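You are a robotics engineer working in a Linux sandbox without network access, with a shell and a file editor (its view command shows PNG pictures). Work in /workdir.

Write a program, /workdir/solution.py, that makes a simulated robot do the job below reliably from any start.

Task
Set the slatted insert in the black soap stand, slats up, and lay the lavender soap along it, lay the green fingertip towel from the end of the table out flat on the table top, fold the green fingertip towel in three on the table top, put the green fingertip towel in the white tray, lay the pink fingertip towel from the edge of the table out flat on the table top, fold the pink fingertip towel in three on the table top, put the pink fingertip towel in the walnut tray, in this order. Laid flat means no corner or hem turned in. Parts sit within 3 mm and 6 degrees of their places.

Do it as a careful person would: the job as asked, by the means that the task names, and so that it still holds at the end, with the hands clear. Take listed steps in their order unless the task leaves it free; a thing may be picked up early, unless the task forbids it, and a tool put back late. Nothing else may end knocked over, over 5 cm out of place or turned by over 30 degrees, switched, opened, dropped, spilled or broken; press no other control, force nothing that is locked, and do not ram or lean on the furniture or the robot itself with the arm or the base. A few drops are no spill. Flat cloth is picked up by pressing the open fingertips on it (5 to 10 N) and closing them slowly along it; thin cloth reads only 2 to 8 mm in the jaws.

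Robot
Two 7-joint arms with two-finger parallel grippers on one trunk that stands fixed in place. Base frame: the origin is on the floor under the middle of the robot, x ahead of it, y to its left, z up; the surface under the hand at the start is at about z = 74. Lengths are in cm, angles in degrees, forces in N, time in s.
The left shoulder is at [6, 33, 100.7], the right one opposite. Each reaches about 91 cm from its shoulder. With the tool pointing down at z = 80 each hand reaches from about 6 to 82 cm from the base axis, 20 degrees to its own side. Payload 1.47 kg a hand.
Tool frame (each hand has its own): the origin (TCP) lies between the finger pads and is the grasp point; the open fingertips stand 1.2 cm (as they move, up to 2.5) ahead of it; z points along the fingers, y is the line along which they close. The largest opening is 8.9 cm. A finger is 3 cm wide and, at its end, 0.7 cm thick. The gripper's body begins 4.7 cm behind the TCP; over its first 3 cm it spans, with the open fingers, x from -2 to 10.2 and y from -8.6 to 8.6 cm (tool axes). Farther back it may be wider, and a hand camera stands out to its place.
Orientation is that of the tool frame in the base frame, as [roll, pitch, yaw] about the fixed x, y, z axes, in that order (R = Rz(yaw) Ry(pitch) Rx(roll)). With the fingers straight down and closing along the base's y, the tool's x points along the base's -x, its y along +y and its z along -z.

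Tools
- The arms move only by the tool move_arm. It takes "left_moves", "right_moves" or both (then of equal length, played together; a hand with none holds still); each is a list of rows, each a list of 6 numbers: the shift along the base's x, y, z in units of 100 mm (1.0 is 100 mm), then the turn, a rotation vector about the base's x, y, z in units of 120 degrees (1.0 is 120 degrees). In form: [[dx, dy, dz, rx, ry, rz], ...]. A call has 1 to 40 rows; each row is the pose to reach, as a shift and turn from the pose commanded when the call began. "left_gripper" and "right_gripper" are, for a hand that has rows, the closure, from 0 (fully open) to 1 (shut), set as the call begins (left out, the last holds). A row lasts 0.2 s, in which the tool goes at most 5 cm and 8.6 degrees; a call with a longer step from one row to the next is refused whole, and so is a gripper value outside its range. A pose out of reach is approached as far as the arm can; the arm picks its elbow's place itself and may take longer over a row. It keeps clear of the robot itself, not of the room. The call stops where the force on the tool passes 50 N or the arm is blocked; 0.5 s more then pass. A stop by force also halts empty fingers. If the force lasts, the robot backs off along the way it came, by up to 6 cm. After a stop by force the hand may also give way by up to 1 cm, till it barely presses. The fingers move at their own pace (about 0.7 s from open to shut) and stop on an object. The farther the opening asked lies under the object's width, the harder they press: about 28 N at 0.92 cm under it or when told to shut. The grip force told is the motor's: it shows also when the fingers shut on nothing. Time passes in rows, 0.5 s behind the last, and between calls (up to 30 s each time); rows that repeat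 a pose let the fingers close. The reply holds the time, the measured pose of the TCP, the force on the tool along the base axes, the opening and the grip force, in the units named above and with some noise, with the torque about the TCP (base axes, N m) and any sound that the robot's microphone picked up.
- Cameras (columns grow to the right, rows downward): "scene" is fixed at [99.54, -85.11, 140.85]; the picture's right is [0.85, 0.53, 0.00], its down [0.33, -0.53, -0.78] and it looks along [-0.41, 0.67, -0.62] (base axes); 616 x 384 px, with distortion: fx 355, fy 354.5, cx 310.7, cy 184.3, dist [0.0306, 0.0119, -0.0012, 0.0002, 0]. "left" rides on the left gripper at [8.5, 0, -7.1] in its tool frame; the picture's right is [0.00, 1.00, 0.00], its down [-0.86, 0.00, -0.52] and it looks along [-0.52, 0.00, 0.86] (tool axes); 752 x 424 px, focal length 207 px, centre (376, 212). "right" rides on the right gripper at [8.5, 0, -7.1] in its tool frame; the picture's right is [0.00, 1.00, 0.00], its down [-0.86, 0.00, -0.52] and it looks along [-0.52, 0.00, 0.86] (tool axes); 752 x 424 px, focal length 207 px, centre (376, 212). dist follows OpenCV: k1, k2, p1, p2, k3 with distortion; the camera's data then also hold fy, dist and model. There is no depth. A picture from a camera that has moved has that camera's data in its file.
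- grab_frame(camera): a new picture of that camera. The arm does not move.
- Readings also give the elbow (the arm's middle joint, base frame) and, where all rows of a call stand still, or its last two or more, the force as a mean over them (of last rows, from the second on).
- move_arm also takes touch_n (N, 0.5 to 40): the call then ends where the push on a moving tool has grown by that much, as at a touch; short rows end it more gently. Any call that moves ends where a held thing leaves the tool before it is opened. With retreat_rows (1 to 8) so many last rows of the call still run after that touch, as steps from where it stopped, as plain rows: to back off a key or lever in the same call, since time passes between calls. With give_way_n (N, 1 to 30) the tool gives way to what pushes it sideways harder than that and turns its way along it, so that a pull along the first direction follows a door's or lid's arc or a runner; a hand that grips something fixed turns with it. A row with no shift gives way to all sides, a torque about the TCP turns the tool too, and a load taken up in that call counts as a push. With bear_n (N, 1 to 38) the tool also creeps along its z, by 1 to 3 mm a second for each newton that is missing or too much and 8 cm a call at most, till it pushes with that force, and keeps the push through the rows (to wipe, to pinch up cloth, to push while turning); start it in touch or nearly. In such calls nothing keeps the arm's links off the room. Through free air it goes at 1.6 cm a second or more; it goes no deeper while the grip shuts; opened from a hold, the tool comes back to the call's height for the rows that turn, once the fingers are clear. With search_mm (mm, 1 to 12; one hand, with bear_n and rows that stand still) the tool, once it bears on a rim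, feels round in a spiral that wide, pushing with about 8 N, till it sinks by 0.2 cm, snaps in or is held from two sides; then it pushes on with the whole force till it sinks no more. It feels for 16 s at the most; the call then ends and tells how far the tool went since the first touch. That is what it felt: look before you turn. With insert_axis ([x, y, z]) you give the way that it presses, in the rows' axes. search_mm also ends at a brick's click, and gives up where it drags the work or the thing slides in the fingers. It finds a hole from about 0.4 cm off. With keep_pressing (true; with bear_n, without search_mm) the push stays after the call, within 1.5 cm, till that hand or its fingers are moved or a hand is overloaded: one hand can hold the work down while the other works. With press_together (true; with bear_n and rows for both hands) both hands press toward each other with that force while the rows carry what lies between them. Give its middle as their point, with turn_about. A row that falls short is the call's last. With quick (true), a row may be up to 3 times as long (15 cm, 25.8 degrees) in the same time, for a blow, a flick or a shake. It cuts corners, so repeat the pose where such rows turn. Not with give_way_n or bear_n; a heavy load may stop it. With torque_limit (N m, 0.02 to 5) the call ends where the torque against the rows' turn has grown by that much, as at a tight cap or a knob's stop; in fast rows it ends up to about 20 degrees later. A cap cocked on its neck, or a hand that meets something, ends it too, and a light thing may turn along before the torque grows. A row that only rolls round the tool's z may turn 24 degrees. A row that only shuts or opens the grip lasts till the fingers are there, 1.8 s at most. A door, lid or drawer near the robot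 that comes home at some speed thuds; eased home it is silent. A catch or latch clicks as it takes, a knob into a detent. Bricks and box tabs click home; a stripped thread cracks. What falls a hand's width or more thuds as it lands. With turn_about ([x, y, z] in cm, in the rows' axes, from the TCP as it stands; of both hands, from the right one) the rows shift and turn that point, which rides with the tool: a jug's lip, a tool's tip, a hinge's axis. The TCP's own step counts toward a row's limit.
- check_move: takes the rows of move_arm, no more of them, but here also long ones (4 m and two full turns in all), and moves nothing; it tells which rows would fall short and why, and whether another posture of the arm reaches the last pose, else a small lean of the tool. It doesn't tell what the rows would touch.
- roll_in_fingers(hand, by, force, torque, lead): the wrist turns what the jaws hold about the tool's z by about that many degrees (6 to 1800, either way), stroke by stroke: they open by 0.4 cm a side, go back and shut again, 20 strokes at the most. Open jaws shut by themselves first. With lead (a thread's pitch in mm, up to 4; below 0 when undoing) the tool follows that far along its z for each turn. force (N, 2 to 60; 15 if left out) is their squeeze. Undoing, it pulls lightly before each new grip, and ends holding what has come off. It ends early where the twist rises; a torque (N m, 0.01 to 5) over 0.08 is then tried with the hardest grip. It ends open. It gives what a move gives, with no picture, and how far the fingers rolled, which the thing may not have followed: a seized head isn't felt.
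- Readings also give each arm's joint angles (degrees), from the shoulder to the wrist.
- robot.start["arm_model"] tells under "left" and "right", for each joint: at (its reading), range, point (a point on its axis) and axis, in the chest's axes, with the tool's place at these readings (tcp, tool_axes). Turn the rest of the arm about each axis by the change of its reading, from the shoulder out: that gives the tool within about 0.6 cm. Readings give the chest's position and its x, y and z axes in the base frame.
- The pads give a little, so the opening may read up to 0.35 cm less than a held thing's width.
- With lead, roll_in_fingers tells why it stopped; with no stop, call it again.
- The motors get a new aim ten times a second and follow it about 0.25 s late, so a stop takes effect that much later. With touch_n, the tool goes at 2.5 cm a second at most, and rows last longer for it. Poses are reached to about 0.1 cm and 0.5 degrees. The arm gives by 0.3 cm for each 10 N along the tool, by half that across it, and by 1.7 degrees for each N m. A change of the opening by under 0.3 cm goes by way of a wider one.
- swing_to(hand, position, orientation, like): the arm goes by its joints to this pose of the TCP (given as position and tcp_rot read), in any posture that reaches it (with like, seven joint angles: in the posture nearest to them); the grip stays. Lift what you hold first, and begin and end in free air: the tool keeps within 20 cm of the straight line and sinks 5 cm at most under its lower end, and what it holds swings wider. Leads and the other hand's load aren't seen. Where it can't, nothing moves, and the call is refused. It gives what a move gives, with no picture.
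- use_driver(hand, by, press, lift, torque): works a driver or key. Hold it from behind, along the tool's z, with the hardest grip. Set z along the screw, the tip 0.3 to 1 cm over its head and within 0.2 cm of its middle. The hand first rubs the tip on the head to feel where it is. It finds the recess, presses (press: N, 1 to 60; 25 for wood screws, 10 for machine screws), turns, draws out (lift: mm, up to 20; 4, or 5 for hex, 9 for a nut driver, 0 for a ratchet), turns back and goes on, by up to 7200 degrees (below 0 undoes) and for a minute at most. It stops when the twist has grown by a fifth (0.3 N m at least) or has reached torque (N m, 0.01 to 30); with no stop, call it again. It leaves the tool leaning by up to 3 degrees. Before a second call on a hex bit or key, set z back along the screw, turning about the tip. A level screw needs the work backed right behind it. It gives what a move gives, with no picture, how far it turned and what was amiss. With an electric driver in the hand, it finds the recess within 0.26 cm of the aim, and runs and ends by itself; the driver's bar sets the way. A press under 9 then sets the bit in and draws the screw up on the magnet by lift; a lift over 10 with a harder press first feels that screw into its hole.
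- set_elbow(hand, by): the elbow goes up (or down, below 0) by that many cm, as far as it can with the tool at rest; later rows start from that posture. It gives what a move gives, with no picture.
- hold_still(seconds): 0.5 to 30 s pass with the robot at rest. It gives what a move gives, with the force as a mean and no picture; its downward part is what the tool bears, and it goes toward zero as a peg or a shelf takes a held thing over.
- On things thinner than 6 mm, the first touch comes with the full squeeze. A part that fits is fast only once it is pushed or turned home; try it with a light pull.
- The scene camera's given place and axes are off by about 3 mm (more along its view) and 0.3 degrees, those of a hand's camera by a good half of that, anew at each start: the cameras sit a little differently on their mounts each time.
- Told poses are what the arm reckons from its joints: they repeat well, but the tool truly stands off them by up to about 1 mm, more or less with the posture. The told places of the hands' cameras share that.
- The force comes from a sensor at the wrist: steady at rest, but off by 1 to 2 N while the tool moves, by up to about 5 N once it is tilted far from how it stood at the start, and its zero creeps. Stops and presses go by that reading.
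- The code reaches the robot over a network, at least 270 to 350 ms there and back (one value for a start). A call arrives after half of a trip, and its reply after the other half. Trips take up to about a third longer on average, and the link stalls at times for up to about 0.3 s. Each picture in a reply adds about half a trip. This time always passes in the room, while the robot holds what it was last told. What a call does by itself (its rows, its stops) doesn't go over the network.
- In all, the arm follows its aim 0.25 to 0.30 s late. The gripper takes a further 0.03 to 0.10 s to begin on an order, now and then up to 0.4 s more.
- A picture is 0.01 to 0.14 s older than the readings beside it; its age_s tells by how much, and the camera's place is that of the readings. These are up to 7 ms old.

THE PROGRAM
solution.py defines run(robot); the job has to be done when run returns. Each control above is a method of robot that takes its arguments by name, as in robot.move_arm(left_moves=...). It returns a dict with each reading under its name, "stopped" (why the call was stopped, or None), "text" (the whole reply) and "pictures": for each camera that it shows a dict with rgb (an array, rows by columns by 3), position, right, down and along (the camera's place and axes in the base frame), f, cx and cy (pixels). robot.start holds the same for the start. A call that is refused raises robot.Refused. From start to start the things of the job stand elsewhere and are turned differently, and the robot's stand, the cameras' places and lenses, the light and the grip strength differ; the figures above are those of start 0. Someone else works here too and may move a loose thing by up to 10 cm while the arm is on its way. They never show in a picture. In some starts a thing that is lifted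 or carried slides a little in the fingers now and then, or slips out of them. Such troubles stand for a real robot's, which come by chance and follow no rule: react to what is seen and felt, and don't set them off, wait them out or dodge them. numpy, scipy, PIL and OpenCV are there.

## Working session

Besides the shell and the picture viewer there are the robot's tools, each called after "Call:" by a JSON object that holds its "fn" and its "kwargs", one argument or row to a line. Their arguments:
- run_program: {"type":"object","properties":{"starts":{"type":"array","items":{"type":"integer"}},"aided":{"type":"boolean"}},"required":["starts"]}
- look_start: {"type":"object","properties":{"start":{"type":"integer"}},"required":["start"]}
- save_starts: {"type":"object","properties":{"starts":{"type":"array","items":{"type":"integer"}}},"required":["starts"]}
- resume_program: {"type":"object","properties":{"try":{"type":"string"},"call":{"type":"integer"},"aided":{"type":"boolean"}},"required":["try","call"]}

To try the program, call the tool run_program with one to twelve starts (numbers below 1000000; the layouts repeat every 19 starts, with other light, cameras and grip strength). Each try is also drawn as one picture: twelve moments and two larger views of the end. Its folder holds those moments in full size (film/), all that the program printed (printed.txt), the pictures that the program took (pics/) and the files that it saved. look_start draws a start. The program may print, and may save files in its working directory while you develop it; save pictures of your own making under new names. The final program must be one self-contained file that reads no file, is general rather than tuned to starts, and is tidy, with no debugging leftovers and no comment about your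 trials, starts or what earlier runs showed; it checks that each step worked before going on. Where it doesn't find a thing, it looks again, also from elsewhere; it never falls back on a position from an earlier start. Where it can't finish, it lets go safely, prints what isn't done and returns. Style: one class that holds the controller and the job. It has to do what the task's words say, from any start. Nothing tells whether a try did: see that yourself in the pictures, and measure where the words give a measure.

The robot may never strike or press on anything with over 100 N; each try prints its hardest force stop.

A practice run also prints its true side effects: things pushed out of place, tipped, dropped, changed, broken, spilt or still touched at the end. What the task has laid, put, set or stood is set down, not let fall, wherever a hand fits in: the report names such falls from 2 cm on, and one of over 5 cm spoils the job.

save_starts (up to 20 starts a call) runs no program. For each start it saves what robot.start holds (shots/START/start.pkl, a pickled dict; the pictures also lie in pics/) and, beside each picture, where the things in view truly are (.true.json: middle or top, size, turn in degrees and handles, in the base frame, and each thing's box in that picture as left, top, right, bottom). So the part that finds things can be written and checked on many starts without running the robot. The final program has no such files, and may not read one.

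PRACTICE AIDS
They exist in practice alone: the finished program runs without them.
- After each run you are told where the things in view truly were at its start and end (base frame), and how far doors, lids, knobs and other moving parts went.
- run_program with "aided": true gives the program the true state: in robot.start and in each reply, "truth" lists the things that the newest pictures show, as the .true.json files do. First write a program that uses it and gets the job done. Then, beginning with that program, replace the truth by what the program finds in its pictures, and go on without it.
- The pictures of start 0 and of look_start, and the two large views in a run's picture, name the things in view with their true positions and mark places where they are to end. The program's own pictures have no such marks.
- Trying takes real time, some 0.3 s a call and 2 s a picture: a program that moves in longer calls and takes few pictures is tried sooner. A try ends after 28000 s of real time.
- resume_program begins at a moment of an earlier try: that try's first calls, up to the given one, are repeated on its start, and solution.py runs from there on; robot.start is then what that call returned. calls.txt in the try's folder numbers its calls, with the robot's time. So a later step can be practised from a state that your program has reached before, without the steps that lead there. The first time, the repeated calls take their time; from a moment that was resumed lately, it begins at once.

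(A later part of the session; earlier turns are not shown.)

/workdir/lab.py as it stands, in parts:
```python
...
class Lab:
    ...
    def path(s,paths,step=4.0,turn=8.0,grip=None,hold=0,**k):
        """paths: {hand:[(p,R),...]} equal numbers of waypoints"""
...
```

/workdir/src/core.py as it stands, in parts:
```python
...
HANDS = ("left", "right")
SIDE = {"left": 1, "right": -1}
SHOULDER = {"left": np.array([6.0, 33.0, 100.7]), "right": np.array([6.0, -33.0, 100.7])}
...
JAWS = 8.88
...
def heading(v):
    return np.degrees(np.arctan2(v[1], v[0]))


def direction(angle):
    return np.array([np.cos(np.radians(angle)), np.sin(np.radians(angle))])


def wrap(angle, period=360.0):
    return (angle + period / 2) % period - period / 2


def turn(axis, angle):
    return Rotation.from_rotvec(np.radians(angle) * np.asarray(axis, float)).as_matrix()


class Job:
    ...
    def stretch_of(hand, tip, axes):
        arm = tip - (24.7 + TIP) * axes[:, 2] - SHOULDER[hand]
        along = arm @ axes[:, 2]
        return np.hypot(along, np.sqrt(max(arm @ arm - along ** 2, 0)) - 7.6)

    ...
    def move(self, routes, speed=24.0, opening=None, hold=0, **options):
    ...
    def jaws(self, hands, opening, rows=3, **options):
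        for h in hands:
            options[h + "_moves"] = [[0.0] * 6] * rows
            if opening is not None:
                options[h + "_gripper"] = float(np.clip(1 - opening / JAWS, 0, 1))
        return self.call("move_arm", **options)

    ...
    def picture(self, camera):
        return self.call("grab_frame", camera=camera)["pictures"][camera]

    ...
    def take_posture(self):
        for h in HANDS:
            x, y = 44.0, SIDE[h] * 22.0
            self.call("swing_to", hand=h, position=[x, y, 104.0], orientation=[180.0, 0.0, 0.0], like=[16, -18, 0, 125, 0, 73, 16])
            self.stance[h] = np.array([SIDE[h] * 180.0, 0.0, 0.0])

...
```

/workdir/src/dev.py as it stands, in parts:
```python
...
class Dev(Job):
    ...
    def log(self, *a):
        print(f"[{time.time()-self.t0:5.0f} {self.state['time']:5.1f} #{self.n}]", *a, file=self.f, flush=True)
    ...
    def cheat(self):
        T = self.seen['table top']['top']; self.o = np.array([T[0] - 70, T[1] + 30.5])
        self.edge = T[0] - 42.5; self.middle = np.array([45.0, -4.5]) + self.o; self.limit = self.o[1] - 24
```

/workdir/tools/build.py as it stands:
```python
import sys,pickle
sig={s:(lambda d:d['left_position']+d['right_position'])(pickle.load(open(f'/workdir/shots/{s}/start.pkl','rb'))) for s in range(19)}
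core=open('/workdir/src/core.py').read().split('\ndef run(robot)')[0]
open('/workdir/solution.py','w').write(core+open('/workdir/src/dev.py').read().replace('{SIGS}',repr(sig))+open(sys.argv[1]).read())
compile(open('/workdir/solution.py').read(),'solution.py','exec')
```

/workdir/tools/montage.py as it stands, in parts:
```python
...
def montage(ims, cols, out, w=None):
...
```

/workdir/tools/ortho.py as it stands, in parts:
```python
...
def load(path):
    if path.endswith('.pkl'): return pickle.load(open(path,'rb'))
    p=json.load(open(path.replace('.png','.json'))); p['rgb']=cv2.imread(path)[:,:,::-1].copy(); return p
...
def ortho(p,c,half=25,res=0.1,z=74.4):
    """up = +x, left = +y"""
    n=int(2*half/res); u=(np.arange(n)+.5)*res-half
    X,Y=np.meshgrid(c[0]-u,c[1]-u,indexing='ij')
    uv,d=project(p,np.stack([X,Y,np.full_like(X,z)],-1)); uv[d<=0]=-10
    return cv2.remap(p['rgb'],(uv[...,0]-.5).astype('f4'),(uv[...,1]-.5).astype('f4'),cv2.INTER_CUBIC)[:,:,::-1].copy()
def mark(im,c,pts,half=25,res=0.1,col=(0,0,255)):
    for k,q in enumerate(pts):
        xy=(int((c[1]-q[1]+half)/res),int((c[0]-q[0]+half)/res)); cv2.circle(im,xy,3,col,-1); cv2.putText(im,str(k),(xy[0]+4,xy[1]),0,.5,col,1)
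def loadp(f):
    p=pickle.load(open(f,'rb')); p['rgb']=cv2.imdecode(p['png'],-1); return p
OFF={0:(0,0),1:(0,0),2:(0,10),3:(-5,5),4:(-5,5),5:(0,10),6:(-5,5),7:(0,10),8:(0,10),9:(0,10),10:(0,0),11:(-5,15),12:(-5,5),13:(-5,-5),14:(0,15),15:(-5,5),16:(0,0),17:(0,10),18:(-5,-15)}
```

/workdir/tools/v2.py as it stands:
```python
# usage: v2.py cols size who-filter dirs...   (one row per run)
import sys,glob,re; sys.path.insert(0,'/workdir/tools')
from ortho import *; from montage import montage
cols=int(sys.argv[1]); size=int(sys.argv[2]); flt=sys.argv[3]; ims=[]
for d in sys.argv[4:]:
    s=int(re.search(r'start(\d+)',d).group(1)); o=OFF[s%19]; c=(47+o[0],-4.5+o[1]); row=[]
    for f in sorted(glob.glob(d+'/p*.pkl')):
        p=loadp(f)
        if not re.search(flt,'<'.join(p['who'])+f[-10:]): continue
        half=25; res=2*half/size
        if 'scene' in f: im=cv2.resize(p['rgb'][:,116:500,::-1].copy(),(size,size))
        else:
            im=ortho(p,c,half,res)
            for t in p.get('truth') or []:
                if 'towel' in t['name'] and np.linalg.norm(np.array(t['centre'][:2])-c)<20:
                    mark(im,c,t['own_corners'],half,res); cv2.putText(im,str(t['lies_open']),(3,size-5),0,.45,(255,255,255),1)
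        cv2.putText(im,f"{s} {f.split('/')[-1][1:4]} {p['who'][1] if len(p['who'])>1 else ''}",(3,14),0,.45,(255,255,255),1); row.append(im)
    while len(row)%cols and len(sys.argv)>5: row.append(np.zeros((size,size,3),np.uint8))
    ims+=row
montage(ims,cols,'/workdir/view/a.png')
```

```bash
cd /workdir && ls runs; for s in 9 14; do echo == $s; cut -c1-260 runs/007_start$s/log.txt | grep -v "survey  *[0-9]" | head -60; done
```

```text
002_start0
003_start0
004_start0
005_start0
005_start1
005_start3
005_start4
006_start0
006_start10
006_start14
006_start3
006_start5
006_start9
007_start0
007_start10
007_start14
007_start15
007_start17
007_start3
007_start5
007_start9
== 9
[    2   4.1 #1] swing_to 0 | right_joint angles: [-4.7, 8.4, -30.1, 98.0, 4.3, 74.8, 144.4] | right_elbow: [14.5, -36.3, 128.99] | chest position: [0.03, -0.01, 100.7] | chest axes: [[1.0, 0.0, 0.0], [0.0, 1.0, 0.0], [0.0, 0.0, 1.0]]
[    4   7.7 #2] swing_to joint angles: [17.1, -16.2, -0.9, 121.7, -0.1, 74.5, 16.1] | right_elbow: [3.0, -34.0, 130.32] | chest position: [0.04, -0.01, 100.7] | chest axes: [[1.0, 0.0, -0.0001], [0.0, 1.0, 0.0], [0.0001, 0.0, 1.0]]
[    6   9.9 #3] survey<flatten 6 L[61.0, 32.1, 26.0] F[0.0, -0.6, 0.2] g8.87 R[42.0, -24.5, 25.0] F[0.1, -0.2, -0.1] g8.87 
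[    7   9.9 #4] pic left survey<flatten<run []
[    7   9.9 #4] stage 0 edges [] (array([13.26477814, 20.37423706]), array([2.46390142, 5.66997688, 2.17114172, 1.71676067]), 0.20585564877635787)
[    9  12.7 #5] pinch<trail 6 L[58.4, 30.5, 4.0] F[-0.3, -0.5, 0.4] g4.47 R[42.0, -24.5, 25.0] F[0.0, -0.3, -0.1] g4.47 
[   15  15.2 #6] pinch<trail 9 L[58.5, 30.5, 1.5] F[0.1, -0.4, 2.3] g4.47 stopped in row 8 (left hand): the force on the tool changed by as much as was asked; the commanded pose now lies on the row's line, as far along as the tool got
[   33  21.6 #7] pinch<trail 3 L[58.4, 30.5, 1.2] F[-1.4, -0.1, 6.0] g0.52 
[   49  28.3 #8] trail<flatten 29 L[45.0, 21.5, 2.7] F[-0.2, -0.3, 0.0] g0.49 
[   53  30.2 #9] trail<flatten 3 L[45.0, 21.5, 2.7] F[-0.1, -0.1, 0.1] g6.0 
[   55  32.5 #10] survey<flatten 7 L[46.0, 5.5, 26.0] F[-0.1, 0.3, 0.2] g6.0 R[42.0, -24.5, 25.0] F[-0.4, 0.1, 0.1] g4.47 
[   55  32.5 #11] pic left survey<flatten<run [([[41.3, -7.7, 74.3], [46.5, 3.7, 74.3], [52.2, 24.1, 74.3], [44.8, 4.6, 76.3]], 0.49)]
[   55  32.5 #11] stage 1 edges [] (array([15.7448616 , 33.95342636]), array([5.5417693 , 4.57541359, 4.56472486, 3.91056007]), 0.4280304568204226)
[   58  35.9 #12] pinch<trail 9 L[42.0, 35.5, 25.0] F[-0.2, -0.1, 0.2] g3.51 R[38.4, -4.9, 2.0] F[0.0, -0.1, 0.1] g3.48 
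[   63  37.8 #13] pinch<trail 5 R[38.6, -4.9, 0.7] F[-0.7, -0.5, 2.7] g3.48 stopped in row 5 (right hand): the force on the tool changed by as much as was asked; the commanded pose now lies on the row's line, as far along as the tool got
[   72  40.1 #14] pinch<trail 3 R[38.7, -4.9, 0.8] F[-0.6, 0.7, 6.2] g0.61 
[   96  47.0 #15] trail<flatten 30 R[44.9, -10.6, 2.7] F[-0.5, 0.5, 0.2] g0.35 
[  101  49.0 #16] trail<flatten 3 R[44.9, -10.6, 2.7] F[-0.2, 0.1, -0.1] g5.97 
[  104  52.5 #17] survey<flatten 9 L[46.0, 5.6, 26.0] F[-0.3, -0.4, 0.1] g3.51 R[42.0, -24.5, 25.0] F[-0.2, 0.2, -0.4] g5.97 
[  105  52.5 #18] pic left survey<flatten<run [([[44.1, -6.4, 74.7], [51.8, 3.0, 75.4], [41.8, 15.9, 74.5], [47.5, -1.4, 74.3]], 0.38)]
[  105  52.5 #18] stage 2 edges [] (array([15.63370323, 28.53068352]), array([6.00184819, 2.17095644, 2.40344088, 7.48459007]), 0.34199650165095163)
[  111  56.3 #19] pinch<spread 7 L[37.6, 2.7, 2.0] F[-0.2, -0.4, 0.1] g3.51 R[41.8, -11.0, 2.0] F[-0.2, 0.2, 1.8] g3.48 
[  115  57.8 #20] pinch<spread 5 L[37.6, 2.7, 1.4] F[0.0, -0.4, 0.0] g3.51 R[41.9, -10.9, 1.7] F[-0.8, -0.4, 3.6] g3.48 stopped in row 3 (right hand): the force on the tool changed by as much as was asked; the commanded pose now lies on the row's line, as far 
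[  121  59.6 #21] pinch<spread 4 L[37.6, 2.6, 0.8] F[-1.1, -1.0, 3.5] g3.51 R[41.9, -10.9, 1.6] F[-0.8, 0.1, 5.3] g3.48 
[  131  62.1 #22] pinch<spread 3 L[37.6, 2.7, 0.3] F[-0.9, 0.1, 5.0] g0.0 R[42.0, -10.9, 1.7] F[0.1, 0.9, 5.8] g0.43 
[  140  65.0 #23] spread<flatten 3 L[37.6, 2.7, 0.4] F[-0.3, -0.1, 0.2] g4.99 R[42.1, -10.9, 1.8] F[-0.3, 0.0, 0.3] g4.96 
[  146  68.0 #24] survey<flatten 7 L[45.9, 5.5, 25.6] F[-0.5, -0.5, 0.2] g4.99 R[41.7, -24.8, 24.5] F[-0.3, 0.6, 0.2] g4.96 
[  147  68.0 #25] pic left survey<flatten<run [([[44.8, -4.5, 74.8], [51.8, 3.3, 75.5], [39.4, 14.5, 74.5], [47.9, -1.6, 74.3]], 0.38)]
[  147  68.0 #25] stage 3 edges [] (array([15.07452679, 25.92715645]), array([4.73880559, 0.3408731 , 2.4704465 , 6.06306891]), 0.32748096918352043)
[  150  72.3 #26] pinch<trail 9 L[39.4, -9.9, 4.1] F[-0.4, -0.4, 0.2] g4.52 R[42.0, -24.5, 25.0] F[0.0, 0.3, -0.2] g4.47 
[  157  74.8 #27] pinch<trail 9 L[39.3, -10.0, 1.6] F[-0.4, -0.2, 3.0] g4.52 stopped in row 7 (left hand): the force on the tool changed by as much as was asked; the commanded pose now lies on the row's line, as far along as the tool got
[  167  77.5 #28] pinch<trail 3 L[39.4, -10.1, 1.6] F[-0.2, 0.3, 5.7] g0.99 
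[  193  83.8 #29] trail<flatten 27 L[44.8, 21.6, 2.7] F[-0.7, -1.0, 0.1] g0.87 
[  198  85.7 #30] trail<flatten 3 L[44.8, 21.6, 2.7] F[-0.4, -0.3, 0.3] g6.03 
[  201  88.1 #31] survey<flatten 7 L[46.0, 5.5, 25.9] F[-0.4, -0.4, 0.0] g6.03 R[42.0, -24.5, 25.0] F[0.1, 0.2, -0.1] g4.47 
[  202  88.1 #32] pic left survey<flatten<run [([[45.4, 16.2, 75.1], [43.1, 5.4, 74.3], [37.0, 1.3, 74.3], [50.8, 7.5, 74.3]], 0.36)]
[  202  88.1 #32] stage 1 edges [] (array([16.64725304, 25.31576729]), array([2.37988568, 4.81215142, 7.2810692 , 3.68069092]), 0.31955721285000954)
[  205  91.7 #33] pinch<trail 9 L[42.0, 35.5, 25.1] F[-0.4, -0.2, 0.2] g3.51 R[37.5, 3.5, 1.9] F[0.0, 0.3, -0.1] g3.48 
[  209  93.5 #34] pinch<trail 5 R[37.7, 3.6, 0.9] F[0.1, 0.2, 2.3] g3.48 stopped in row 5 (right hand): the force on the tool changed by as much as was asked; the commanded pose now lies on the row's line, as far along as the tool got
[  215  96.0 #35] pinch<trail 3 R[37.6, 3.7, 0.8] F[-0.4, 1.0, 5.7] g0.0 
[  221  98.8 #36] trail<flatten 3 R[37.6, 3.6, 0.9] F[-0.3, -0.1, 0.4] g4.96 
[  225 102.3 #37] survey<flatten 9 L[46.0, 5.4, 26.0] F[-0.3, -0.2, 0.2] g3.51 R[42.1, -24.4, 24.5] F[0.3, 0.0, -0.2] g4.96 
[  226 102.3 #38] pic left survey<flatten<run [([[45.5, 15.4, 75.1], [43.0, 5.1, 74.3], [36.9, 0.9, 74.3], [51.1, 7.0, 74.3]], 0.36)]
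[  226 102.3 #38] stage 2 edges [] (array([16.89845848, 24.86497688]), array([2.33626631, 4.38141256, 7.36278568, 4.30097062]), 0.31523228411116583)
[  228 106.8 #39] pinch<trail 11 L[36.6, 4.8, 4.0] F[-0.4, -0.4, 0.1] g4.52 R[41.9, -24.6, 25.0] F[0.2, 0.2, 0.0] g4.55 
[  233 109.6 #40] pinch<trail 9 L[36.6, 4.6, 0.8] F[-0.3, -0.2, 2.8] g4.55 stopped in row 9 (left hand): the force on the tool changed by as much as was asked; the commanded pose now lies on the row's line, as far along as the tool got
[  241 112.1 #41] pinch<trail 3 L[36.7, 4.6, 0.9] F[0.6, 0.0, 6.3] g0.49 
[  262 118.6 #42] trail<flatten 28 L[44.9, 21.6, 2.7] F[-0.6, -0.4, -0.1] g0.43 
[  267 120.8 #43] trail<flatten 3 L[44.8, 21.6, 2.7] F[-0.4, -0.5, -0.2] g6.0 
[  270 123.1 #44] survey<flatten 7 L[46.1, 5.6, 25.9] F[0.0, -0.4, -0.2] g6.0 R[42.0, -24.5, 25.0] F[0.0, 0.0, -0.1] g4.55 
[  271 123.1 #45] pic left survey<flatten<run [([[35.4, 1.5, 75.1], [40.9, -1.4, 74.3], [51.1, 12.4, 74.5], [44.0, 8.9, 78.3]], 0.32)]
[  271 123.1 #45] stage 1 edges [] (array([14.57960606, 25.77667809]), array([5.29013   , 2.96049936, 2.7018472 , 6.61016656]), 0.283337339478396)
[  275 126.6 #46] pinch<trail 9 L[42.0, 35.4, 25.1] F[-0.2, -0.6, 0.1] g3.51 R[39.9, 1.0, 2.0] F[0.3, 0.3, 0.9] g3.45 
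[  281 128.3 #47] pinch<trail 5 R[40.1, 1.1, 1.4] F[0.2, -0.8, 2.9] g3.45 stopped in row 4 (right hand): the force on the tool changed by as much as was asked; the commanded pose now lies on the row's line, as far along as the tool got
[  288 130.4 #48] pinch<trail 3 R[40.1, 1.1, 1.4] F[0.5, 0.4, 5.9] g0.64 
[  310 136.8 #49] trail<flatten 27 R[44.8, -10.6, 2.7] F[-0.2, 0.3, -0.5] g0.55 
[  315 138.7 #50] trail<flatten 3 R[44.9, -10.6, 2.7] F[-0.1, 0.2, 0.0] g6.0 
[  319 142.4 #51] survey<flatten 9 L[46.1, 5.6, 26.0] F[-0.6, -0.5, 0.1] g3.51 R[42.0, -24.5, 25.0] F[-0.1, 0.0, -0.1] g6.0 
[  320 142.4 #52] pic left survey<flatten<run [([[44.4, -13.9, 74.3], [46.4, -11.5, 75.0], [41.4, -3.0, 74.3], [45.3, 3.6, 74.2]], 0.31)]
[  320 142.4 #52] stage 2 edges [] (array([13.51450348, 25.67416   ]), array([3.81366973, 5.22306193, 1.59185728, 3.80223559]), 0.28416566993195513)
== 14
[    2   3.8 #1] swing_to  | right_joint angles: [26.0, -3.5, 5.2, 108.0, 0.3, 75.4, -148.9] | right_elbow: [8.9, -31.09, 130.3] | chest position: [0.01, -0.01, 100.71] | chest axes: [[1.0, 0.0, 0.0], [0.0, 1.0, 0.0], [0.0, 0.0, 1.0]]
[    4   8.0 #2] swing_to 1 | right_joint angles: [14.9, -16.2, 1.2, 121.5, 0.2, 74.8, 15.8] | right_elbow: [2.89, -33.7, 130.3] | chest position: [0.01, -0.01, 100.71] | chest axes: [[1.0, 0.0, 0.0], [0.0, 1.0, 0.0], [0.0, 0.0, 1.0]]
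[    6  10.9 #3] survey<flatten 6 L[61.0, 36.9, 26.0] F[-0.1, 0.1, -0.2] g8.88 R[42.1, -19.5, 24.9] F[0.3, 0.0, 0.3] g8.88 
[    7  10.9 #4] pic left survey<flatten<run []
[    7  10.9 #4] stage 0 edges [] (array([13.37597466, 20.47965622]), array([2.5002103 , 5.71917786, 2.20298373, 1.73687446]), 0.20899869596257808)
[   11  14.4 #5] pinch<trail 7 L[58.4, 36.0, 4.0] F[-0.2, 0.0, 0.2] g4.52 R[42.0, -19.5, 25.1] F[0.0, 0.3, 0.3] g4.52 
[   16  16.8 #6] pinch<trail 9 L[58.4, 35.9, 1.5] F[-0.1, 0.2, 2.3] g4.52 stopped in row 8 (left hand): the force on the tool changed by as much as was asked; the commanded pose now lies on the row's line, as far along as the tool got
[   23  19.5 #7] pinch<trail 3 L[58.4, 35.9, 1.3] F[-1.4, 0.2, 5.5] g0.52 
[   40  26.1 #8] trail<flatten 29 L[44.9, 26.4, 2.7] F[0.0, -0.4, 0.0] g0.48 
[   45  28.0 #9] trail<flatten 3 L[44.9, 26.5, 2.7] F[0.0, 0.1, -0.1] g6.01 
[   48  30.2 #10] survey<flatten 7 L[46.0, 10.4, 26.0] F[0.0, 0.2, -0.5] g6.01 R[42.0, -19.5, 25.0] F[0.1, 0.2, 0.2] g4.52 
[   48  30.2 #11] pic left survey<flatten<run [([[43.1, -1.4, 74.3], [47.4, 2.6, 75.4], [53.3, 26.8, 74.3], [46.9, 11.9, 74.9]], 0.48)]
[   48  30.2 #11] stage 1 edges [np.float64(2.28), np.float64(2.81)] (array([15.58955669, 29.6556797 ]), array([2.01388595, 2.74336866, 2.12888297, 3.93958517]), 0.42488862655565196)
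[   51  35.0 #12] pinch<pinch_edge 16 L[50.2, 25.0, 2.0] F[-0.3, 0.1, 0.0] g3.51 R[41.7, 1.6, 1.9] F[0.4, -0.1, 0.3] g3.51 
[   55  36.9 #13] pinch<pinch_edge 5 L[50.2, 25.0, 0.5] F[0.1, 0.3, 1.2] g3.51 R[41.9, 1.7, 0.6] F[0.1, 0.1, 2.0] g3.51 stopped in row 5 (right hand): the force on the tool changed by as much as was asked; the commanded pose now lies on the row's line, as far 
[   59  38.5 #14] pinch<pinch_edge 4 L[50.2, 25.0, 0.3] F[-1.8, 0.6, 5.9] g3.51 R[41.8, 1.8, 0.5] F[-0.2, -0.8, 5.5] g3.51 
[   82  44.8 #15] pinch<pinch_edge 3 L[50.3, 24.9, 0.4] F[-0.9, 1.0, 6.3] g0.48 R[41.8, 1.8, 0.6] F[-1.1, 1.2, 5.9] g0.69 
[   94  48.0 #16] lift_pair<lay_by_edge 12 L[30.3, 22.5, 30.7] F[0.2, 0.0, -0.3] g0.48 R[30.5, -1.7, 30.7] F[0.1, 0.3, -0.7] g0.56 
[   99  49.7 #17] lift_pair<lay_by_edge 3 L[30.6, 23.7, 31.1] F[0.2, -0.1, -0.1] g0.48 R[30.4, -2.7, 31.0] F[-0.4, 0.5, -0.1] g0.56 
[  113  54.0 #18] lay_by_edge<flatten 17 L[57.1, 23.5, 1.3] F[1.0, -0.6, 3.9] g0.48 R[57.1, -2.6, 1.2] F[-0.2, 0.7, 2.2] g0.56 
[  119  55.8 #19] lay_by_edge<flatten 3 L[57.0, 23.6, 1.1] F[-0.1, 0.1, 0.1] g3.96 R[57.1, -2.6, 1.1] F[0.3, 0.1, 0.3] g3.96 
[  122  57.5 #20] lay_by_edge<flatten 4 L[60.5, 23.4, 5.1] F[0.0, -0.3, -0.3] g3.96 R[60.5, -2.6, 5.1] F[0.1, 0.2, 0.0] g3.96 
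[  125  60.9 #21] survey<flatten 12 L[46.0, 10.5, 26.0] F[0.2, 0.0, -0.1] g3.96 R[42.0, -19.5, 25.0] F[0.2, 0.2, 0.4] g3.96 
[  127  60.9 #22] pic left survey<flatten<run [([[59.4, -4.6, 74.8], [59.1, 7.3, 74.5], [60.3, 25.4, 74.7], [54.9, 9.3, 74.4]], 0.36)]
[  127  60.9 #22] stage 3 edges [] (array([13.19452667, 30.79928017]), array([2.61023734, 3.36735354, 0.38750504, 0.64352211]), 0.31371420872242106)
[  130  64.2 #23] pinch<spread 9 L[50.9, 20.4, 2.0] F[-0.1, 0.0, 0.3] g3.49 R[49.6, 4.2, 2.1] F[-0.7, 0.4, 2.4] g3.49 
[  136  65.7 #24] pinch<spread 5 L[50.9, 20.4, 1.4] F[-0.1, -0.1, 0.9] g3.49 R[49.6, 4.2, 1.9] F[-0.6, 0.2, 4.0] g3.49 stopped in row 3 (right hand): the force on the tool changed by as much as was asked; the commanded pose now lies on the row's line, as far a
[  142  67.4 #25] pinch<spread 4 L[51.0, 20.3, 1.1] F[-1.1, 0.2, 4.5] g3.49 R[49.6, 4.2, 1.8] F[-0.2, 1.1, 5.1] g3.49 
[  153  69.8 #26] pinch<spread 3 L[51.1, 20.2, 1.0] F[0.1, -1.6, 6.0] g0.43 R[49.6, 4.4, 1.8] F[-0.7, 2.3, 6.0] g0.48 
[  163  72.6 #27] lift_pair<spread 9 L[54.3, 18.3, 28.7] F[-0.1, -0.1, -0.2] g0.36 R[54.4, 2.5, 28.7] F[0.1, 0.1, 0.1] g0.41 
[  170  74.2 #28] lift_pair<spread 23 L[54.3, 18.8, 28.7] F[0.1, -1.8, -0.3] g0.36 R[54.4, 2.0, 28.7] F[-0.2, 2.5, 0.1] g0.41 stopped in row 4 (left hand): the force on the tool changed by as much as was asked; the commanded pose now lies on the row's line, as
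[  184  77.9 #29] spread<flatten 14 L[33.6, 18.7, 2.1] F[0.4, -0.5, 2.8] g0.36 R[33.5, 2.3, 2.1] F[-0.4, 0.4, 2.4] g0.41 
[  192  79.7 #30] spread<flatten 3 L[33.5, 18.7, 2.0] F[-0.1, 0.0, 0.0] g5.0 R[33.6, 2.2, 2.0] F[-0.1, -0.2, 1.0] g5.0 
[  200  82.9 #31] survey<flatten 8 L[46.0, 10.6, 26.1] F[0.1, 0.0, 0.0] g5.0 R[42.0, -19.5, 25.0] F[-0.2, 0.1, 0.4] g5.0 
[  201  82.9 #32] pic left survey<flatten<run [([[40.7, -3.8, 74.3], [40.8, -1.4, 75.4], [41.4, 24.4, 74.3], [44.2, 20.7, 74.3]], 0.45)]
[  201  82.9 #32] stage 3 edges [np.float64(3.37)] (array([15.54464531, 28.04538918]), array([5.0289812 , 4.74562004, 1.20804649, 2.86995062]), 0.3536856643506478)
[  204  87.1 #33] pinch<pinch_edge 13 L[38.7, 21.9, 1.9] F[-0.1, 0.1, 0.0] g3.49 R[38.2, -1.5, 2.0] F[-0.2, 0.1, 0.4] g3.51 
[  207  89.0 #34] pinch<pinch_edge 5 L[38.8, 21.9, 0.7] F[-0.4, 0.5, 3.0] g3.49 R[38.3, -1.3, 0.8] F[-0.3, 0.4, 2.2] g3.51 stopped in row 5 (left hand): the force on the tool changed by as much as was asked; the commanded pose now lies on the row's line, as fa
[  211  90.6 #35] pinch<pinch_edge 4 L[38.8, 21.9, 0.6] F[-0.5, -0.5, 5.7] g3.49 R[38.4, -1.3, 0.6] F[-1.4, -0.6, 6.3] g3.51 
[  219  93.3 #36] pinch<pinch_edge 3 L[38.9, 21.9, 0.6] F[-0.4, 0.0, 7.0] g0.48 R[38.4, -1.3, 0.7] F[-0.2, -0.5, 6.6] g0.64 
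[  231  96.9 #37] lift_pair<lay_by_edge 10 L[30.4, 21.8, 30.8] F[-0.1, 0.2, -0.3] g0.43 R[30.5, -1.0, 30.7] F[0.0, 0.2, 0.1] g0.64 
[  236  98.6 #38] lift_pair<lay_by_edge 4 L[30.5, 22.8, 30.9] F[0.2, -1.6, -0.3] g0.43 R[30.5, -1.9, 31.0] F[-0.2, 2.1, -0.2] g0.64 stopped in row 4 (right hand): the force on the tool changed by as much as was asked; the commanded pose now lies on the row's l
[  250 102.9 #39] lay_by_edge<flatten 17 L[57.1, 22.7, 1.3] F[0.8, -0.4, 2.9] g0.43 R[57.0, -1.7, 1.3] F[-0.3, 1.3, 3.8] g0.64 
[  256 104.7 #40] lay_by_edge<flatten 3 L[57.0, 22.7, 1.3] F[0.1, 0.3, 0.2] g3.96 R[57.0, -1.8, 1.1] F[0.3, 0.0, 1.5] g4.05 
[  261 106.4 #41] lay_by_edge<flatten 4 L[60.5, 22.7, 5.0] F[0.0, 0.2, -0.2] g3.96 R[60.4, -1.7, 4.9] F[0.1, 0.2, -0.2] g4.05 
[  264 109.9 #42] survey<flatten 12 L[46.1, 10.5, 26.0] F[0.5, 0.2, 0.0] g3.96 R[42.0, -19.4, 25.1] F[0.2, 0.1, 0.3] g4.05 
[  265 109.9 #43] pic left survey<flatten<run [([[58.4, -5.0, 75.1], [60.9, -0.1, 74.3], [56.7, 24.6, 74.3], [50.5, 9.0, 74.3]], 0.46)]
[  265 109.9 #43] stage 3 edges [np.float64(3.27)] (array([16.51895714, 29.82638931]), array([4.80317885, 4.5004318 , 1.79713814, 0.29670237]), 0.41070106305676873)
[  271 114.1 #44] pinch<pinch_edge 14 L[56.3, 22.2, 2.0] F[0.3, 0.4, -0.3] g3.44 R[56.5, -2.8, 2.0] F[-0.3, 0.0, 0.7] g3.56 
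[  279 115.9 #45] pinch<pinch_edge 5 L[56.3, 22.2, 0.7] F[0.3, 0.2, 0.8] g3.49 R[56.5, -2.9, 1.0] F[0.0, -0.2, 2.7] g3.51 stopped in row 5 (right hand): the force on the tool changed by as much as was asked; the commanded pose now lies on the row's line, as fa
[  286 117.6 #46] pinch<pinch_edge 4 L[56.4, 22.2, 0.4] F[-1.0, 0.5, 5.4] g3.49 R[56.5, -2.9, 0.9] F[-0.2, -0.3, 5.4] g3.51 
[  297 119.8 #47] pinch<pinch_edge 3 L[56.6, 22.1, 0.6] F[0.2, 0.1, 6.5] g0.6 R[56.6, -2.8, 1.0] F[1.5, 0.7, 6.3] g0.52 
[  316 124.1 #48] lift_pair<lay_by_edge 13 L[30.4, 22.8, 30.6] F[0.1, 0.0, -0.2] g0.56 R[30.4, -1.8, 30.6] F[-0.4, 0.3, 0.3] g0.48 
[  324 125.8 #49] lift_pair<lay_by_edge 3 L[30.5, 23.5, 30.9] F[0.1, -1.7, -0.1] g0.56 R[30.4, -2.5, 31.0] F[-0.2, 2.1, 0.3] g0.48 stopped in row 3 (right hand): the force on the tool changed by as much as was asked; the commanded pose now lies on the row's li
[  344 130.0 #50] lay_by_edge<flatten 17 L[57.0, 23.3, 1.2] F[0.1, -0.7, 1.6] g0.56 R[57.2, -2.2, 1.3] F[-1.8, 0.5, 6.2] g0.43 
[  352 133.5 #51] lay_by_edge<flatten 3 L[56.9, 23.3, 1.1] F[0.0, 0.3, -0.1] g3.96 R[57.2, -2.2, 1.5] F[0.0, 0.0, 0.7] g3.96 
[  356 135.2 #52] lay_by_edge<flatten 4 L[60.4, 23.4, 5.0] F[-0.1, 0.3, -0.2] g3.96 R[60.4, -2.4, 4.7] F[-0.2, 0.0, 0.6] g3.96 
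[  359 138.6 #53] survey<flatten 12 L[46.0, 10.4, 26.1] F[0.7, -0.1, 0.4] g3.96 R[41.9, -19.5, 25.0] F[-0.1, 0.0, 1.0] g3.96 
[  360 138.6 #54] pic left survey<flatten<run [([[60.1, -4.3, 74.3], [59.7, 2.3, 74.3], [57.4, 25.1, 74.8], [40.3, 11.8, 76.3]], 0.48)]
[  360 138.6 #54] stage 3 edges [] (array([20.55702209, 29.89852524]), array([8.97168028, 9.22695303, 0.34265581, 0.48194237]), 0.41773718726438247)
```

View /workdir/start0/pics/000_scene.png

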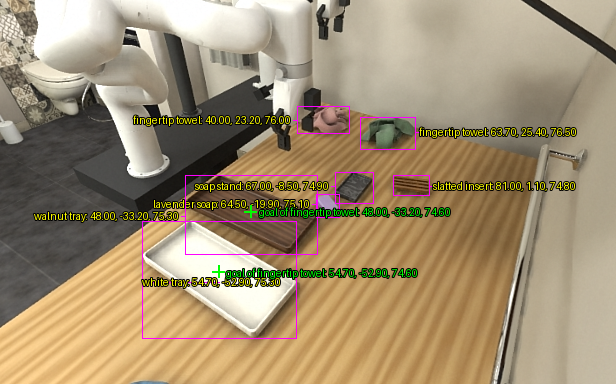

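```bash
cd /workdir && cat shots/0/pics/*scene.true.json | head -c 5000; ls shots/0 shots/0/pics
```

```text
{"time_s": 0.0, "things": [{"name": "slatted insert", "centre": [81.0, 1.1, 74.8], "size": [10.0, 5.6, 1.7], "yaw": 19.0, "tilt": 0, "foot_top_z": [74.0, 75.7], "box": [393, 175, 429, 195]}, {"name": "lavender soap", "centre": [64.5, -19.9, 75.1], "size": [6.8, 4.2, 2.2], "yaw": -33.0, "tilt": 0, "foot_top_z": [74.0, 76.2], "box": [316, 194, 339, 217]}, {"name": "fingertip towel", "centre": [63.7, 25.4, 76.5], "corners": [[56.8, 17.4, 74.3], [66.1, 17.0, 75.5], [71.0, 33.5, 74.8], [63.5, 33.0, 74.9]], "top_z": 81.0, "own_corners": [[68.5, 24.6, 74.3], [63.5, 16.5, 74.3], [56.8, 17.4, 74.3], [71.7, 29.7, 74.3]], "lies_open": 0.23, "box": [360, 117, 415, 149]}, {"name": "table top", "top": [70.0, -30.5, 74.0], "size": [135.0, 85.0], "yaw": -90.0}, {"name": "tray white", "top": [54.7, -52.9, 74.6], "size": [33.5, 13.5], "yaw": -2.0}, {"name": "fingertip towel", "centre": [40.0, 23.2, 76.0], "corners": [[28.1, 16.8, 74.6], [43.1, 15.2, 75.7], [49.0, 22.9, 74.3], [41.0, 33.6, 74.5]], "top_z": 80.0, "own_corners": [[43.3, 30.8, 74.3], [49.0, 22.9, 74.3], [28.0, 18.2, 74.3], [41.1, 28.5, 76.7]], "lies_open": 0.34, "box": [297, 106, 349, 133]}, {"name": "tray walnut", "top": [48.0, -33.2, 74.6], "size": [33.5, 13.5], "yaw": 2.0}, {"name": "walnut tray", "centre": [48.0, -33.2, 75.3], "size": [34.5, 14.5, 2.6], "yaw": 2.0, "tilt": 0, "foot_top_z": [74.0, 76.6], "box": [185, 175, 317, 254]}, {"name": "soap stand", "centre": [67.0, -8.5, 74.9], "size": [11.5, 7.1, 1.8], "yaw": -90.0, "tilt": 0, "foot_top_z": [74.0, 75.8], "box": [335, 172, 373, 203]}, {"name": "white tray", "centre": [54.7, -52.9, 75.3], "size": [34.5, 14.5, 2.6], "yaw": -2.0, "tilt": 0, "foot_top_z": [74.0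, 76.6], "box": [142, 221, 296, 338]}]}shots/0:
pics
start.pkl

shots/0/pics:
000_left.json
000_left.png
000_left.true.json
000_right.json
000_right.png
000_right.true.json
000_scene.json
000_scene.png
000_scene.true.json
```

```bash
cd /workdir && python3 tools/v2.py 3 520 'p0(11|18|25|32|45|52)_|survey' runs/007_start9 >/dev/null; python3 - <<'E'
import sys; sys.path.insert(0,'tools')
from ortho import *; from montage import montage
import glob
ims=[]
for s,fs in ((9,[11,18]),(14,[11,22,32,43])):
    o=OFF[s]; c=(47+o[0],-4.5+o[1]+3)
    for n in fs:
        p=loadp(glob.glob(f'runs/007_start{s}/p{n:03d}*')[0]); im=ortho(p,c,20,0.08)
        for t in p['truth']:
            if 'towel' in t['name'] and np.linalg.norm(np.array(t['centre'][:2])-c)<17: mark(im,c,t['own_corners'],20,0.08)
        ims.append(im)
montage(ims,3,'view/a.png')
E
```

```text
(no output)
```

View /workdir/view/a.png

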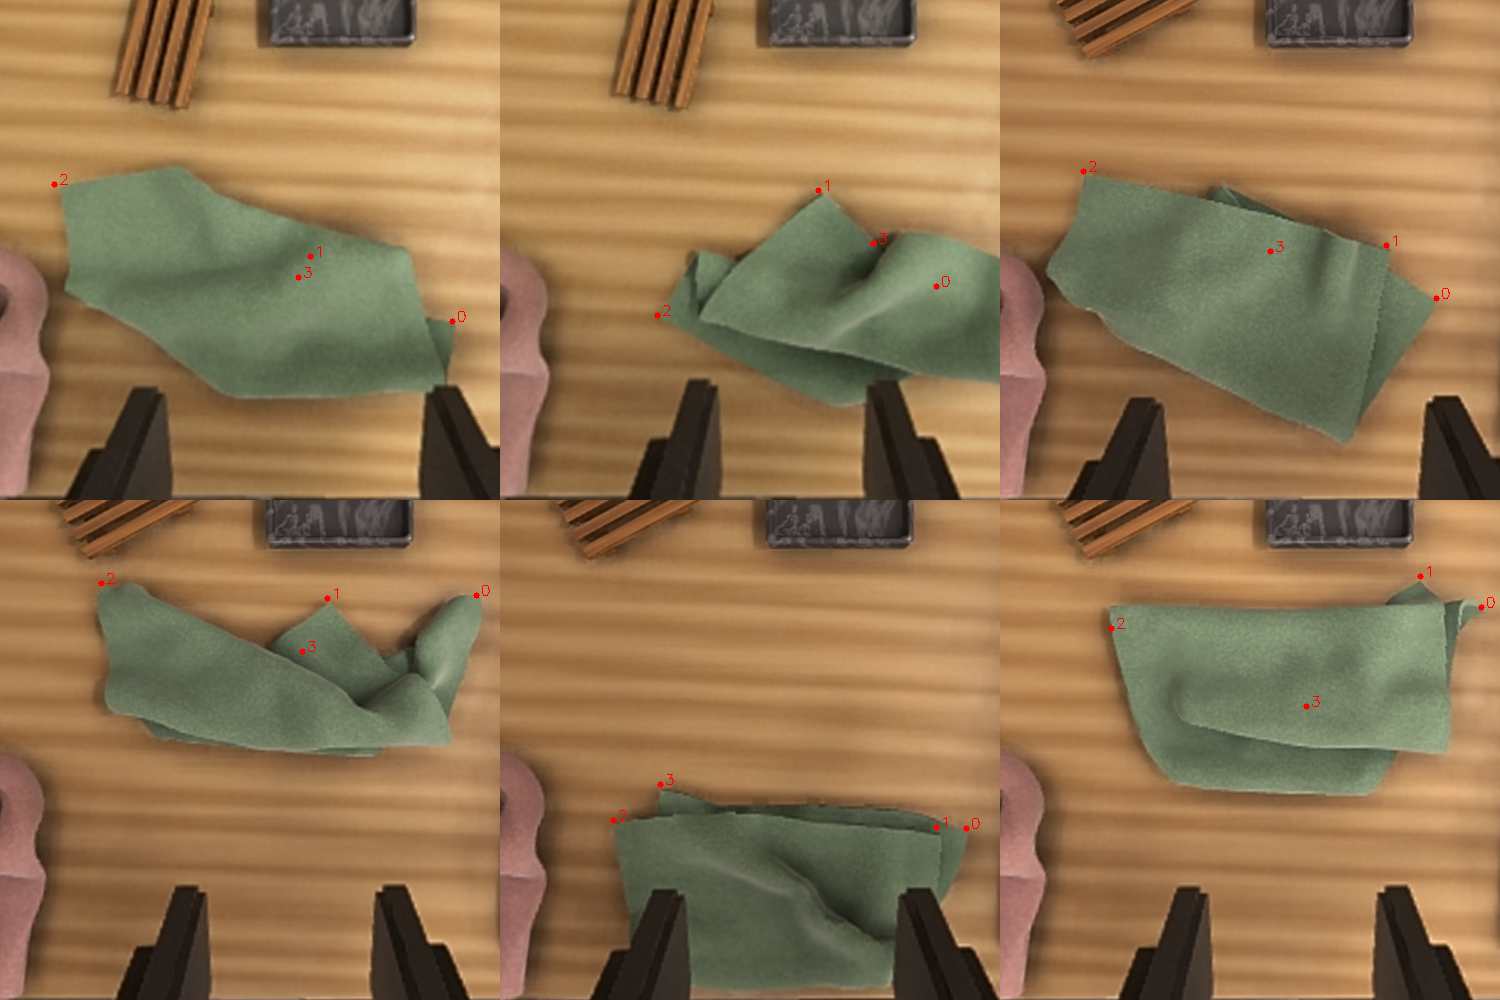

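```bash
cd /workdir && python3 - <<'E'
import json,glob,sys,numpy as np,pickle
sys.path.insert(0,'tools'); from ortho import OFF
for s in range(19):
    T={}
    for f in glob.glob(f'shots/{s}/pics/*.true.json'):
        for t in json.load(open(f))['things']:
            n=t['name']
            if 'towel' in n: n+='G' if t['centre'][0]-OFF[s][0]>55 else 'P'
            T[n]=t
    o=np.array(OFF[s]); r=lambda n:(np.round(np.array(T[n]['centre'][:2])-o,0).astype(int).tolist()+[int(T[n].get('yaw',0))]) if n in T else None
    p=T.get('fingertip towelP')
    print(s,OFF[s],'ins',r('slatted insert'),'soap',r('lavender soap'),'wal',r('walnut tray'),'wh',r('white tray'),'pink',r('fingertip towelP'), p and round(min(c[1] for c in p['corners'])-o[1],1))
d=pickle.load(open('shots/0/start.pkl','rb')); print([j['range'] for j in d['arm_model']['left']['joints']] if 'joints' in d['arm_model']['left'] else d['arm_model']['left'].keys())
E
```

```text
0 (0, 0) ins [81, 1, 19] soap [64, -20, -33] wal [48, -33, 2] wh [55, -53, -2] pink [40, 23, 0] 15.2
1 (0, 0) ins [58, -18, 95] soap [72, 10, 106] wal [50, -34, -5] wh [52, -54, 0] pink [40, 23, 0] 15.2
2 (0, 10) ins [56, 5, 2] soap [62, -20, 27] wal [50, -34, -5] wh [52, -52, -2] pink [46, 26, 0] 17.1
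3 (-5, 5) ins [84, 6, 10] soap [76, -14, 151] wal [50, -34, 1] wh None pink [40, 23, 0] 15.2
4 (-5, 5) ins [56, 3, 95] soap [78, -12, 41] wal [47, -33, 3] wh [49, -52, 5] pink [40, 23, 0] 15.2
5 (0, 10) ins [62, 8, -45] soap [76, 0, 77] wal [50, -33, 7] wh None pink [40, 23, 0] 15.2
6 (-5, 5) ins [64, 7, -173] soap [65, -21, 179] wal [50, -35, -2] wh [53, -52, 1] pink [45, 27, 0] 19.1
7 (0, 10) ins [80, -5, 53] soap [57, -7, -6] wal [50, -32, -2] wh [47, -52, 4] pink [40, 23, 0] 15.2
8 (0, 10) ins [82, -1, -71] soap [60, 3, 88] wal [51, -33, -6] wh None pink [45, 23, 0] 14.8
9 (0, 10) ins [64, 5, -13] soap [72, -23, 40] wal None wh [52, -54, 1] pink [40, 23, 0] 15.2
10 (0, 0) ins [79, 6, -123] soap [64, -20, 12] wal [46, -35, -1] wh None pink [40, 23, 0] 15.2
11 (-5, 15) ins [58, 4, 79] soap [58, -18, -159] wal [51, -33, 2] wh None pink [40, 23, 0] 15.2
12 (-5, 5) ins [56, 2, 7] soap [58, -15, -43] wal [50, -33, 9] wh None pink [40, 23, 0] 15.2
13 (-5, -5) ins [56, 2, 54] soap [78, -11, 63] wal [49, -33, 6] wh [49, -53, -6] pink [43, 23, 0] 16.0
14 (0, 15) ins [67, 8, -61] soap [71, -25, 173] wal [48, -31, -5] wh [52, -51, -9] pink [40, 23, 0] 15.2
15 (-5, 5) ins [68, 8, -68] soap [74, -23, 124] wal None wh [52, -53, -7] pink [45, 22, 0] 14.2
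16 (0, 0) ins [58, 4, -104] soap [71, -23, -45] wal None wh [49, -53, -8] pink [44, 26, 0] 19.1
17 (0, 10) ins [65, -19, -174] soap [77, -23, -122] wal None wh [49, -51, -2] pink [45, 28, 0] 19.3
18 (-5, -15) ins [63, 9, 76] soap [76, -20, -65] wal [48, -34, -4] wh None pink [40, 23, 0] 15.2
dict_keys(['at', 'range', 'point', 'axis', 'slides', 'tcp', 'tool_axes'])
```

```bash
cd /workdir && cat tools/kin.py && python3 - <<'E'
import json,glob,sys,numpy as np,pickle
sys.path.insert(0,'tools'); sys.path.insert(0,'src'); from ortho import OFF
from core import *
d=pickle.load(open('shots/0/start.pkl','rb')); print(d['arm_model']['left']['range'])
J=Job.__new__(Job)
def need(h,xy,head):
    for p in range(0,61,2):
        ax=turn([0,0,1],head+180)@turn([0,-1,0],-p)@np.diag([-1.,1,-1])
        if J.stretch_of(h,np.array([*xy,75.]),ax)<64.0: return p
    return 99
for s in range(19):
    T={}
    for f in glob.glob(f'shots/{s}/pics/*.true.json'):
        for t in json.load(open(f))['things']: T[t['name']]=t
    st=np.array([67,-8.5])+OFF[s]
    out=[]
    for n in ('slatted insert','lavender soap'):
        t=T[n]
        out.append({h[0]:(min(need(h,t['centre'][:2],t['yaw']+k) for k in (0,180)),need(h,st,-90*SIDE[h])) for h in HANDS})
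    print(s,out)
E
```

```text
import numpy as np, pickle
from scipy.spatial.transform import Rotation as Rot
from scipy.optimize import least_squares
import sys; sys.path.insert(0,'/workdir')
from lab import ori
S=pickle.load(open('/workdir/shots/0/start.pkl','rb'))
CH=np.array([0,0,100.71])
def rod(a,t):
    K=np.array([[0,-a[2],a[1]],[a[2],0,-a[0]],[-a[1],a[0],0]]); return np.eye(3)+np.sin(t)*K+(1-np.cos(t))*K@K
def fk(h,q,all=False):
    m=S['arm_model'][h]; R=np.eye(3); t=np.zeros(3); pts=[]; ax=[]
    for i in range(7):
        p=np.array(m['point'][i]); a=np.array(m['axis'][i]); a/=np.linalg.norm(a)
        pts.append(R@p+t+CH); ax.append(R@a)
        Ri=rod(a,np.radians(q[i]-m['at'][i]))
        t=R@(p-Ri@p)+t; R=R@Ri
    P=R@np.array(m['tcp'])+t+CH; T=R@np.array(m['tool_axes']).T
    return (P,T,np.array(pts),np.array(ax)) if all else (P,T)
def ik(h,p,R,q0=None,it=60):
    m=S['arm_model'][h]; q=np.array(m['at'] if q0 is None else q0,float); rg=np.array(m['range'])
    for _ in range(it):
        P,T,pts,ax=fk(h,q,True)
        e=np.r_[p-P,30*Rot.from_matrix(R@T.T).as_rotvec()]
        if np.linalg.norm(e)<0.02: break
        J=np.r_[np.cross(ax,P-pts).T,30*ax.T]
        e*=min(1,8/np.linalg.norm(e))
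        q=np.clip(q+np.degrees(J.T@np.linalg.solve(J@J.T+4*np.eye(6),e)),rg[:,0],rg[:,1])
    P,T=fk(h,q)
    return q,np.linalg.norm(np.r_[p-P,30*Rot.from_matrix(R@T.T).as_rotvec()])
if __name__=='__main__':
    for h in ['left','right']:
        print(h,fk(h,[26.8, 28.3, 13.4, 119.0, -11.4, 33.7, -131.7] if h=='left' else [-87.9, 43.7, 117.7, 124.5, -38.4, 81.4, -135.5]))
    for z in [76,85,100,115,125]:
      for pitch in [-30,0,15,30,45,60,90]:
        q=None
        for r in range(45,110):
            q,e=ik('right',np.array([6+r,-33,z]),ori(0,pitch),q)
            if e>0.2: break
        print(z,pitch,r-1,end=' | ')
      print()
[[-175.0, 175.0], [-116.0, 118.0], [-175.0, 175.0], [-3.0, 181.0], [-175.0, 175.0], [-95.0, 178.0], [-175.0, 175.0]]
0 [{'l': (36, 10), 'r': (26, 0)}, {'l': (18, 10), 'r': (0, 0)}]
1 [{'l': (6, 10), 'r': (0, 0)}, {'l': (0, 10), 'r': (99, 0)}]
2 [{'l': (0, 0), 'r': (0, 0)}, {'l': (0, 0), 'r': (0, 0)}]
3 [{'l': (12, 0), 'r': (42, 0)}, {'l': (14, 0), 'r': (0, 0)}]
4 [{'l': (0, 0), 'r': (0, 0)}, {'l': (99, 0), 'r': (2, 0)}]
5 [{'l': (0, 0), 'r': (99, 0)}, {'l': (99, 0), 'r': (44, 0)}]
6 [{'l': (0, 0), 'r': (0, 0)}, {'l': (6, 0), 'r': (0, 0)}]
7 [{'l': (99, 0), 'r': (32, 0)}, {'l': (0, 0), 'r': (0, 0)}]
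8 [{'l': (38, 0), 'r': (99, 0)}, {'l': (0, 0), 'r': (0, 0)}]
9 [{'l': (0, 0), 'r': (16, 0)}, {'l': (99, 0), 'r': (0, 0)}]
10 [{'l': (99, 10), 'r': (34, 0)}, {'l': (28, 10), 'r': (0, 0)}]
11 [{'l': (0, 0), 'r': (0, 0)}, {'l': (0, 0), 'r': (0, 0)}]
12 [{'l': (0, 0), 'r': (0, 0)}, {'l': (0, 0), 'r': (0, 0)}]
13 [{'l': (0, 6), 'r': (0, 0)}, {'l': (99, 6), 'r': (0, 0)}]
14 [{'l': (0, 0), 'r': (99, 6)}, {'l': (18, 0), 'r': (0, 6)}]
15 [{'l': (0, 0), 'r': (22, 0)}, {'l': (22, 0), 'r': (0, 0)}]
16 [{'l': (0, 10), 'r': (0, 0)}, {'l': (40, 10), 'r': (0, 0)}]
17 [{'l': (4, 0), 'r': (0, 0)}, {'l': (99, 0), 'r': (8, 0)}]
18 [{'l': (0, 28), 'r': (0, 0)}, {'l': (99, 28), 'r': (0, 0)}]
```

```bash
cd /workdir && cat > exp/e6.py <<'E'

def run(robot):
    J = Dev(robot); J.cheat()
    J.take_posture()
    for pitch, x in ((-25, 50), (-5, 44)):
        J.move({h: [[x, SIDE[h] * 20 - (10 if h == 'right' else 0), 38, SIDE[h] * 180, pitch, 0]] for h in HANDS}, opening=JAWS)
        for h in HANDS: J.picture(h)
    st = J.seen['soap stand']; S = np.array(st['centre'][:2])
    def need(h, xy, head):
        for p in range(0, 46, 2):
            ax = turn([0, 0, 1], head + 180) @ turn([0, -1, 0], -p) @ np.diag([-1., 1, -1])
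            if J.stretch_of(h, np.array([*xy, 75.]), ax) < 62.9: return p
        return 99
    for name, width, low in (('slatted insert', 5.6, 0.6), ('lavender soap', 4.2, 0.45)):
        for attempt in range(3):
            t = J.seen[name]; c = np.array(t['centre'][:2])
            opts = []
            for h in HANDS:
                rad = heading(c - SHOULDER[h][:2]); head = rad + wrap(t['yaw'] - rad, 180)
                opts.append((max(need(h, c, head), need(h, S, -90 * SIDE[h])), need(h, c, head), h, head))
            both, pitch, h, head = min(opts)
            relay = both > 12
            if relay: _, pitch, h, head = min(opts, key=lambda o: o[1])
            else: pitch = both
            J.log(name, 'plan', h, head, pitch, relay)
            other = HANDS[h == 'left']; yaw = SIDE[h] * 180 + head
            z = (0.1 if relay else low) + 1.5 * np.sin(np.radians(pitch)); sh = 0.7 * min(pitch / 20, 1)
            g = c + sh * direction(head)
            J.move({h: [[*g, 8, yaw, -pitch, 0]], other: [[42, J.middle[1] + SIDE[other] * 38, 25, SIDE[other] * 180, 0, 0]]}, opening=JAWS)
            J.picture(h)
            J.move({h: [[*g, 3.2]]}, opening=width + 1.8)
            J.move({h: [[*g, z]]}, speed=2.5, touch_n=6)
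            J.jaws([h], width - 1.0)
            J.move({h: [[*g, z + 6]]}, speed=12)
            if relay:
                g = J.middle + [4, 0]
                J.move({h: [[*g, z + 6, SIDE[h] * 180], [*g, z + 0.8]]}, speed=15)
                J.picture(h)
                J.move({h: [[*g, z - 0.2]]}, speed=1.2, touch_n=3)
                J.jaws([h], width + 1.6); J.move({h: [[*g, 9]]}); J.picture(h)
                continue
            head = -90 * SIDE[h]; yaw = SIDE[h] * 180 + head; g = S + sh * direction(head)
            J.move({h: [[*(g + [-9, 0]), z + 6, yaw]]}, speed=15); J.picture(h)
            J.move({h: [[*(g - 9 * direction(head)), z + 6, yaw]]}, speed=15); J.picture(h)
            J.move({h: [[*g, z + 6], [*g, z + 2.8]]}, speed=15); J.picture(h)
            J.move({h: [[*g, z]]}, speed=1.2, touch_n=3); J.jaws([h], None)
            J.picture(h)
            J.jaws([h], width + 1.2); J.move({h: [[*g, 9]]}, opening=None); J.jaws([h], JAWS); J.picture(h)
            J.log(name, J.seen[name], J.seen['soap stand'])
            J.move({h: [[*g, 16]]})
            break
E
python3 tools/build.py exp/e6.py
```

```text
(no output)
```

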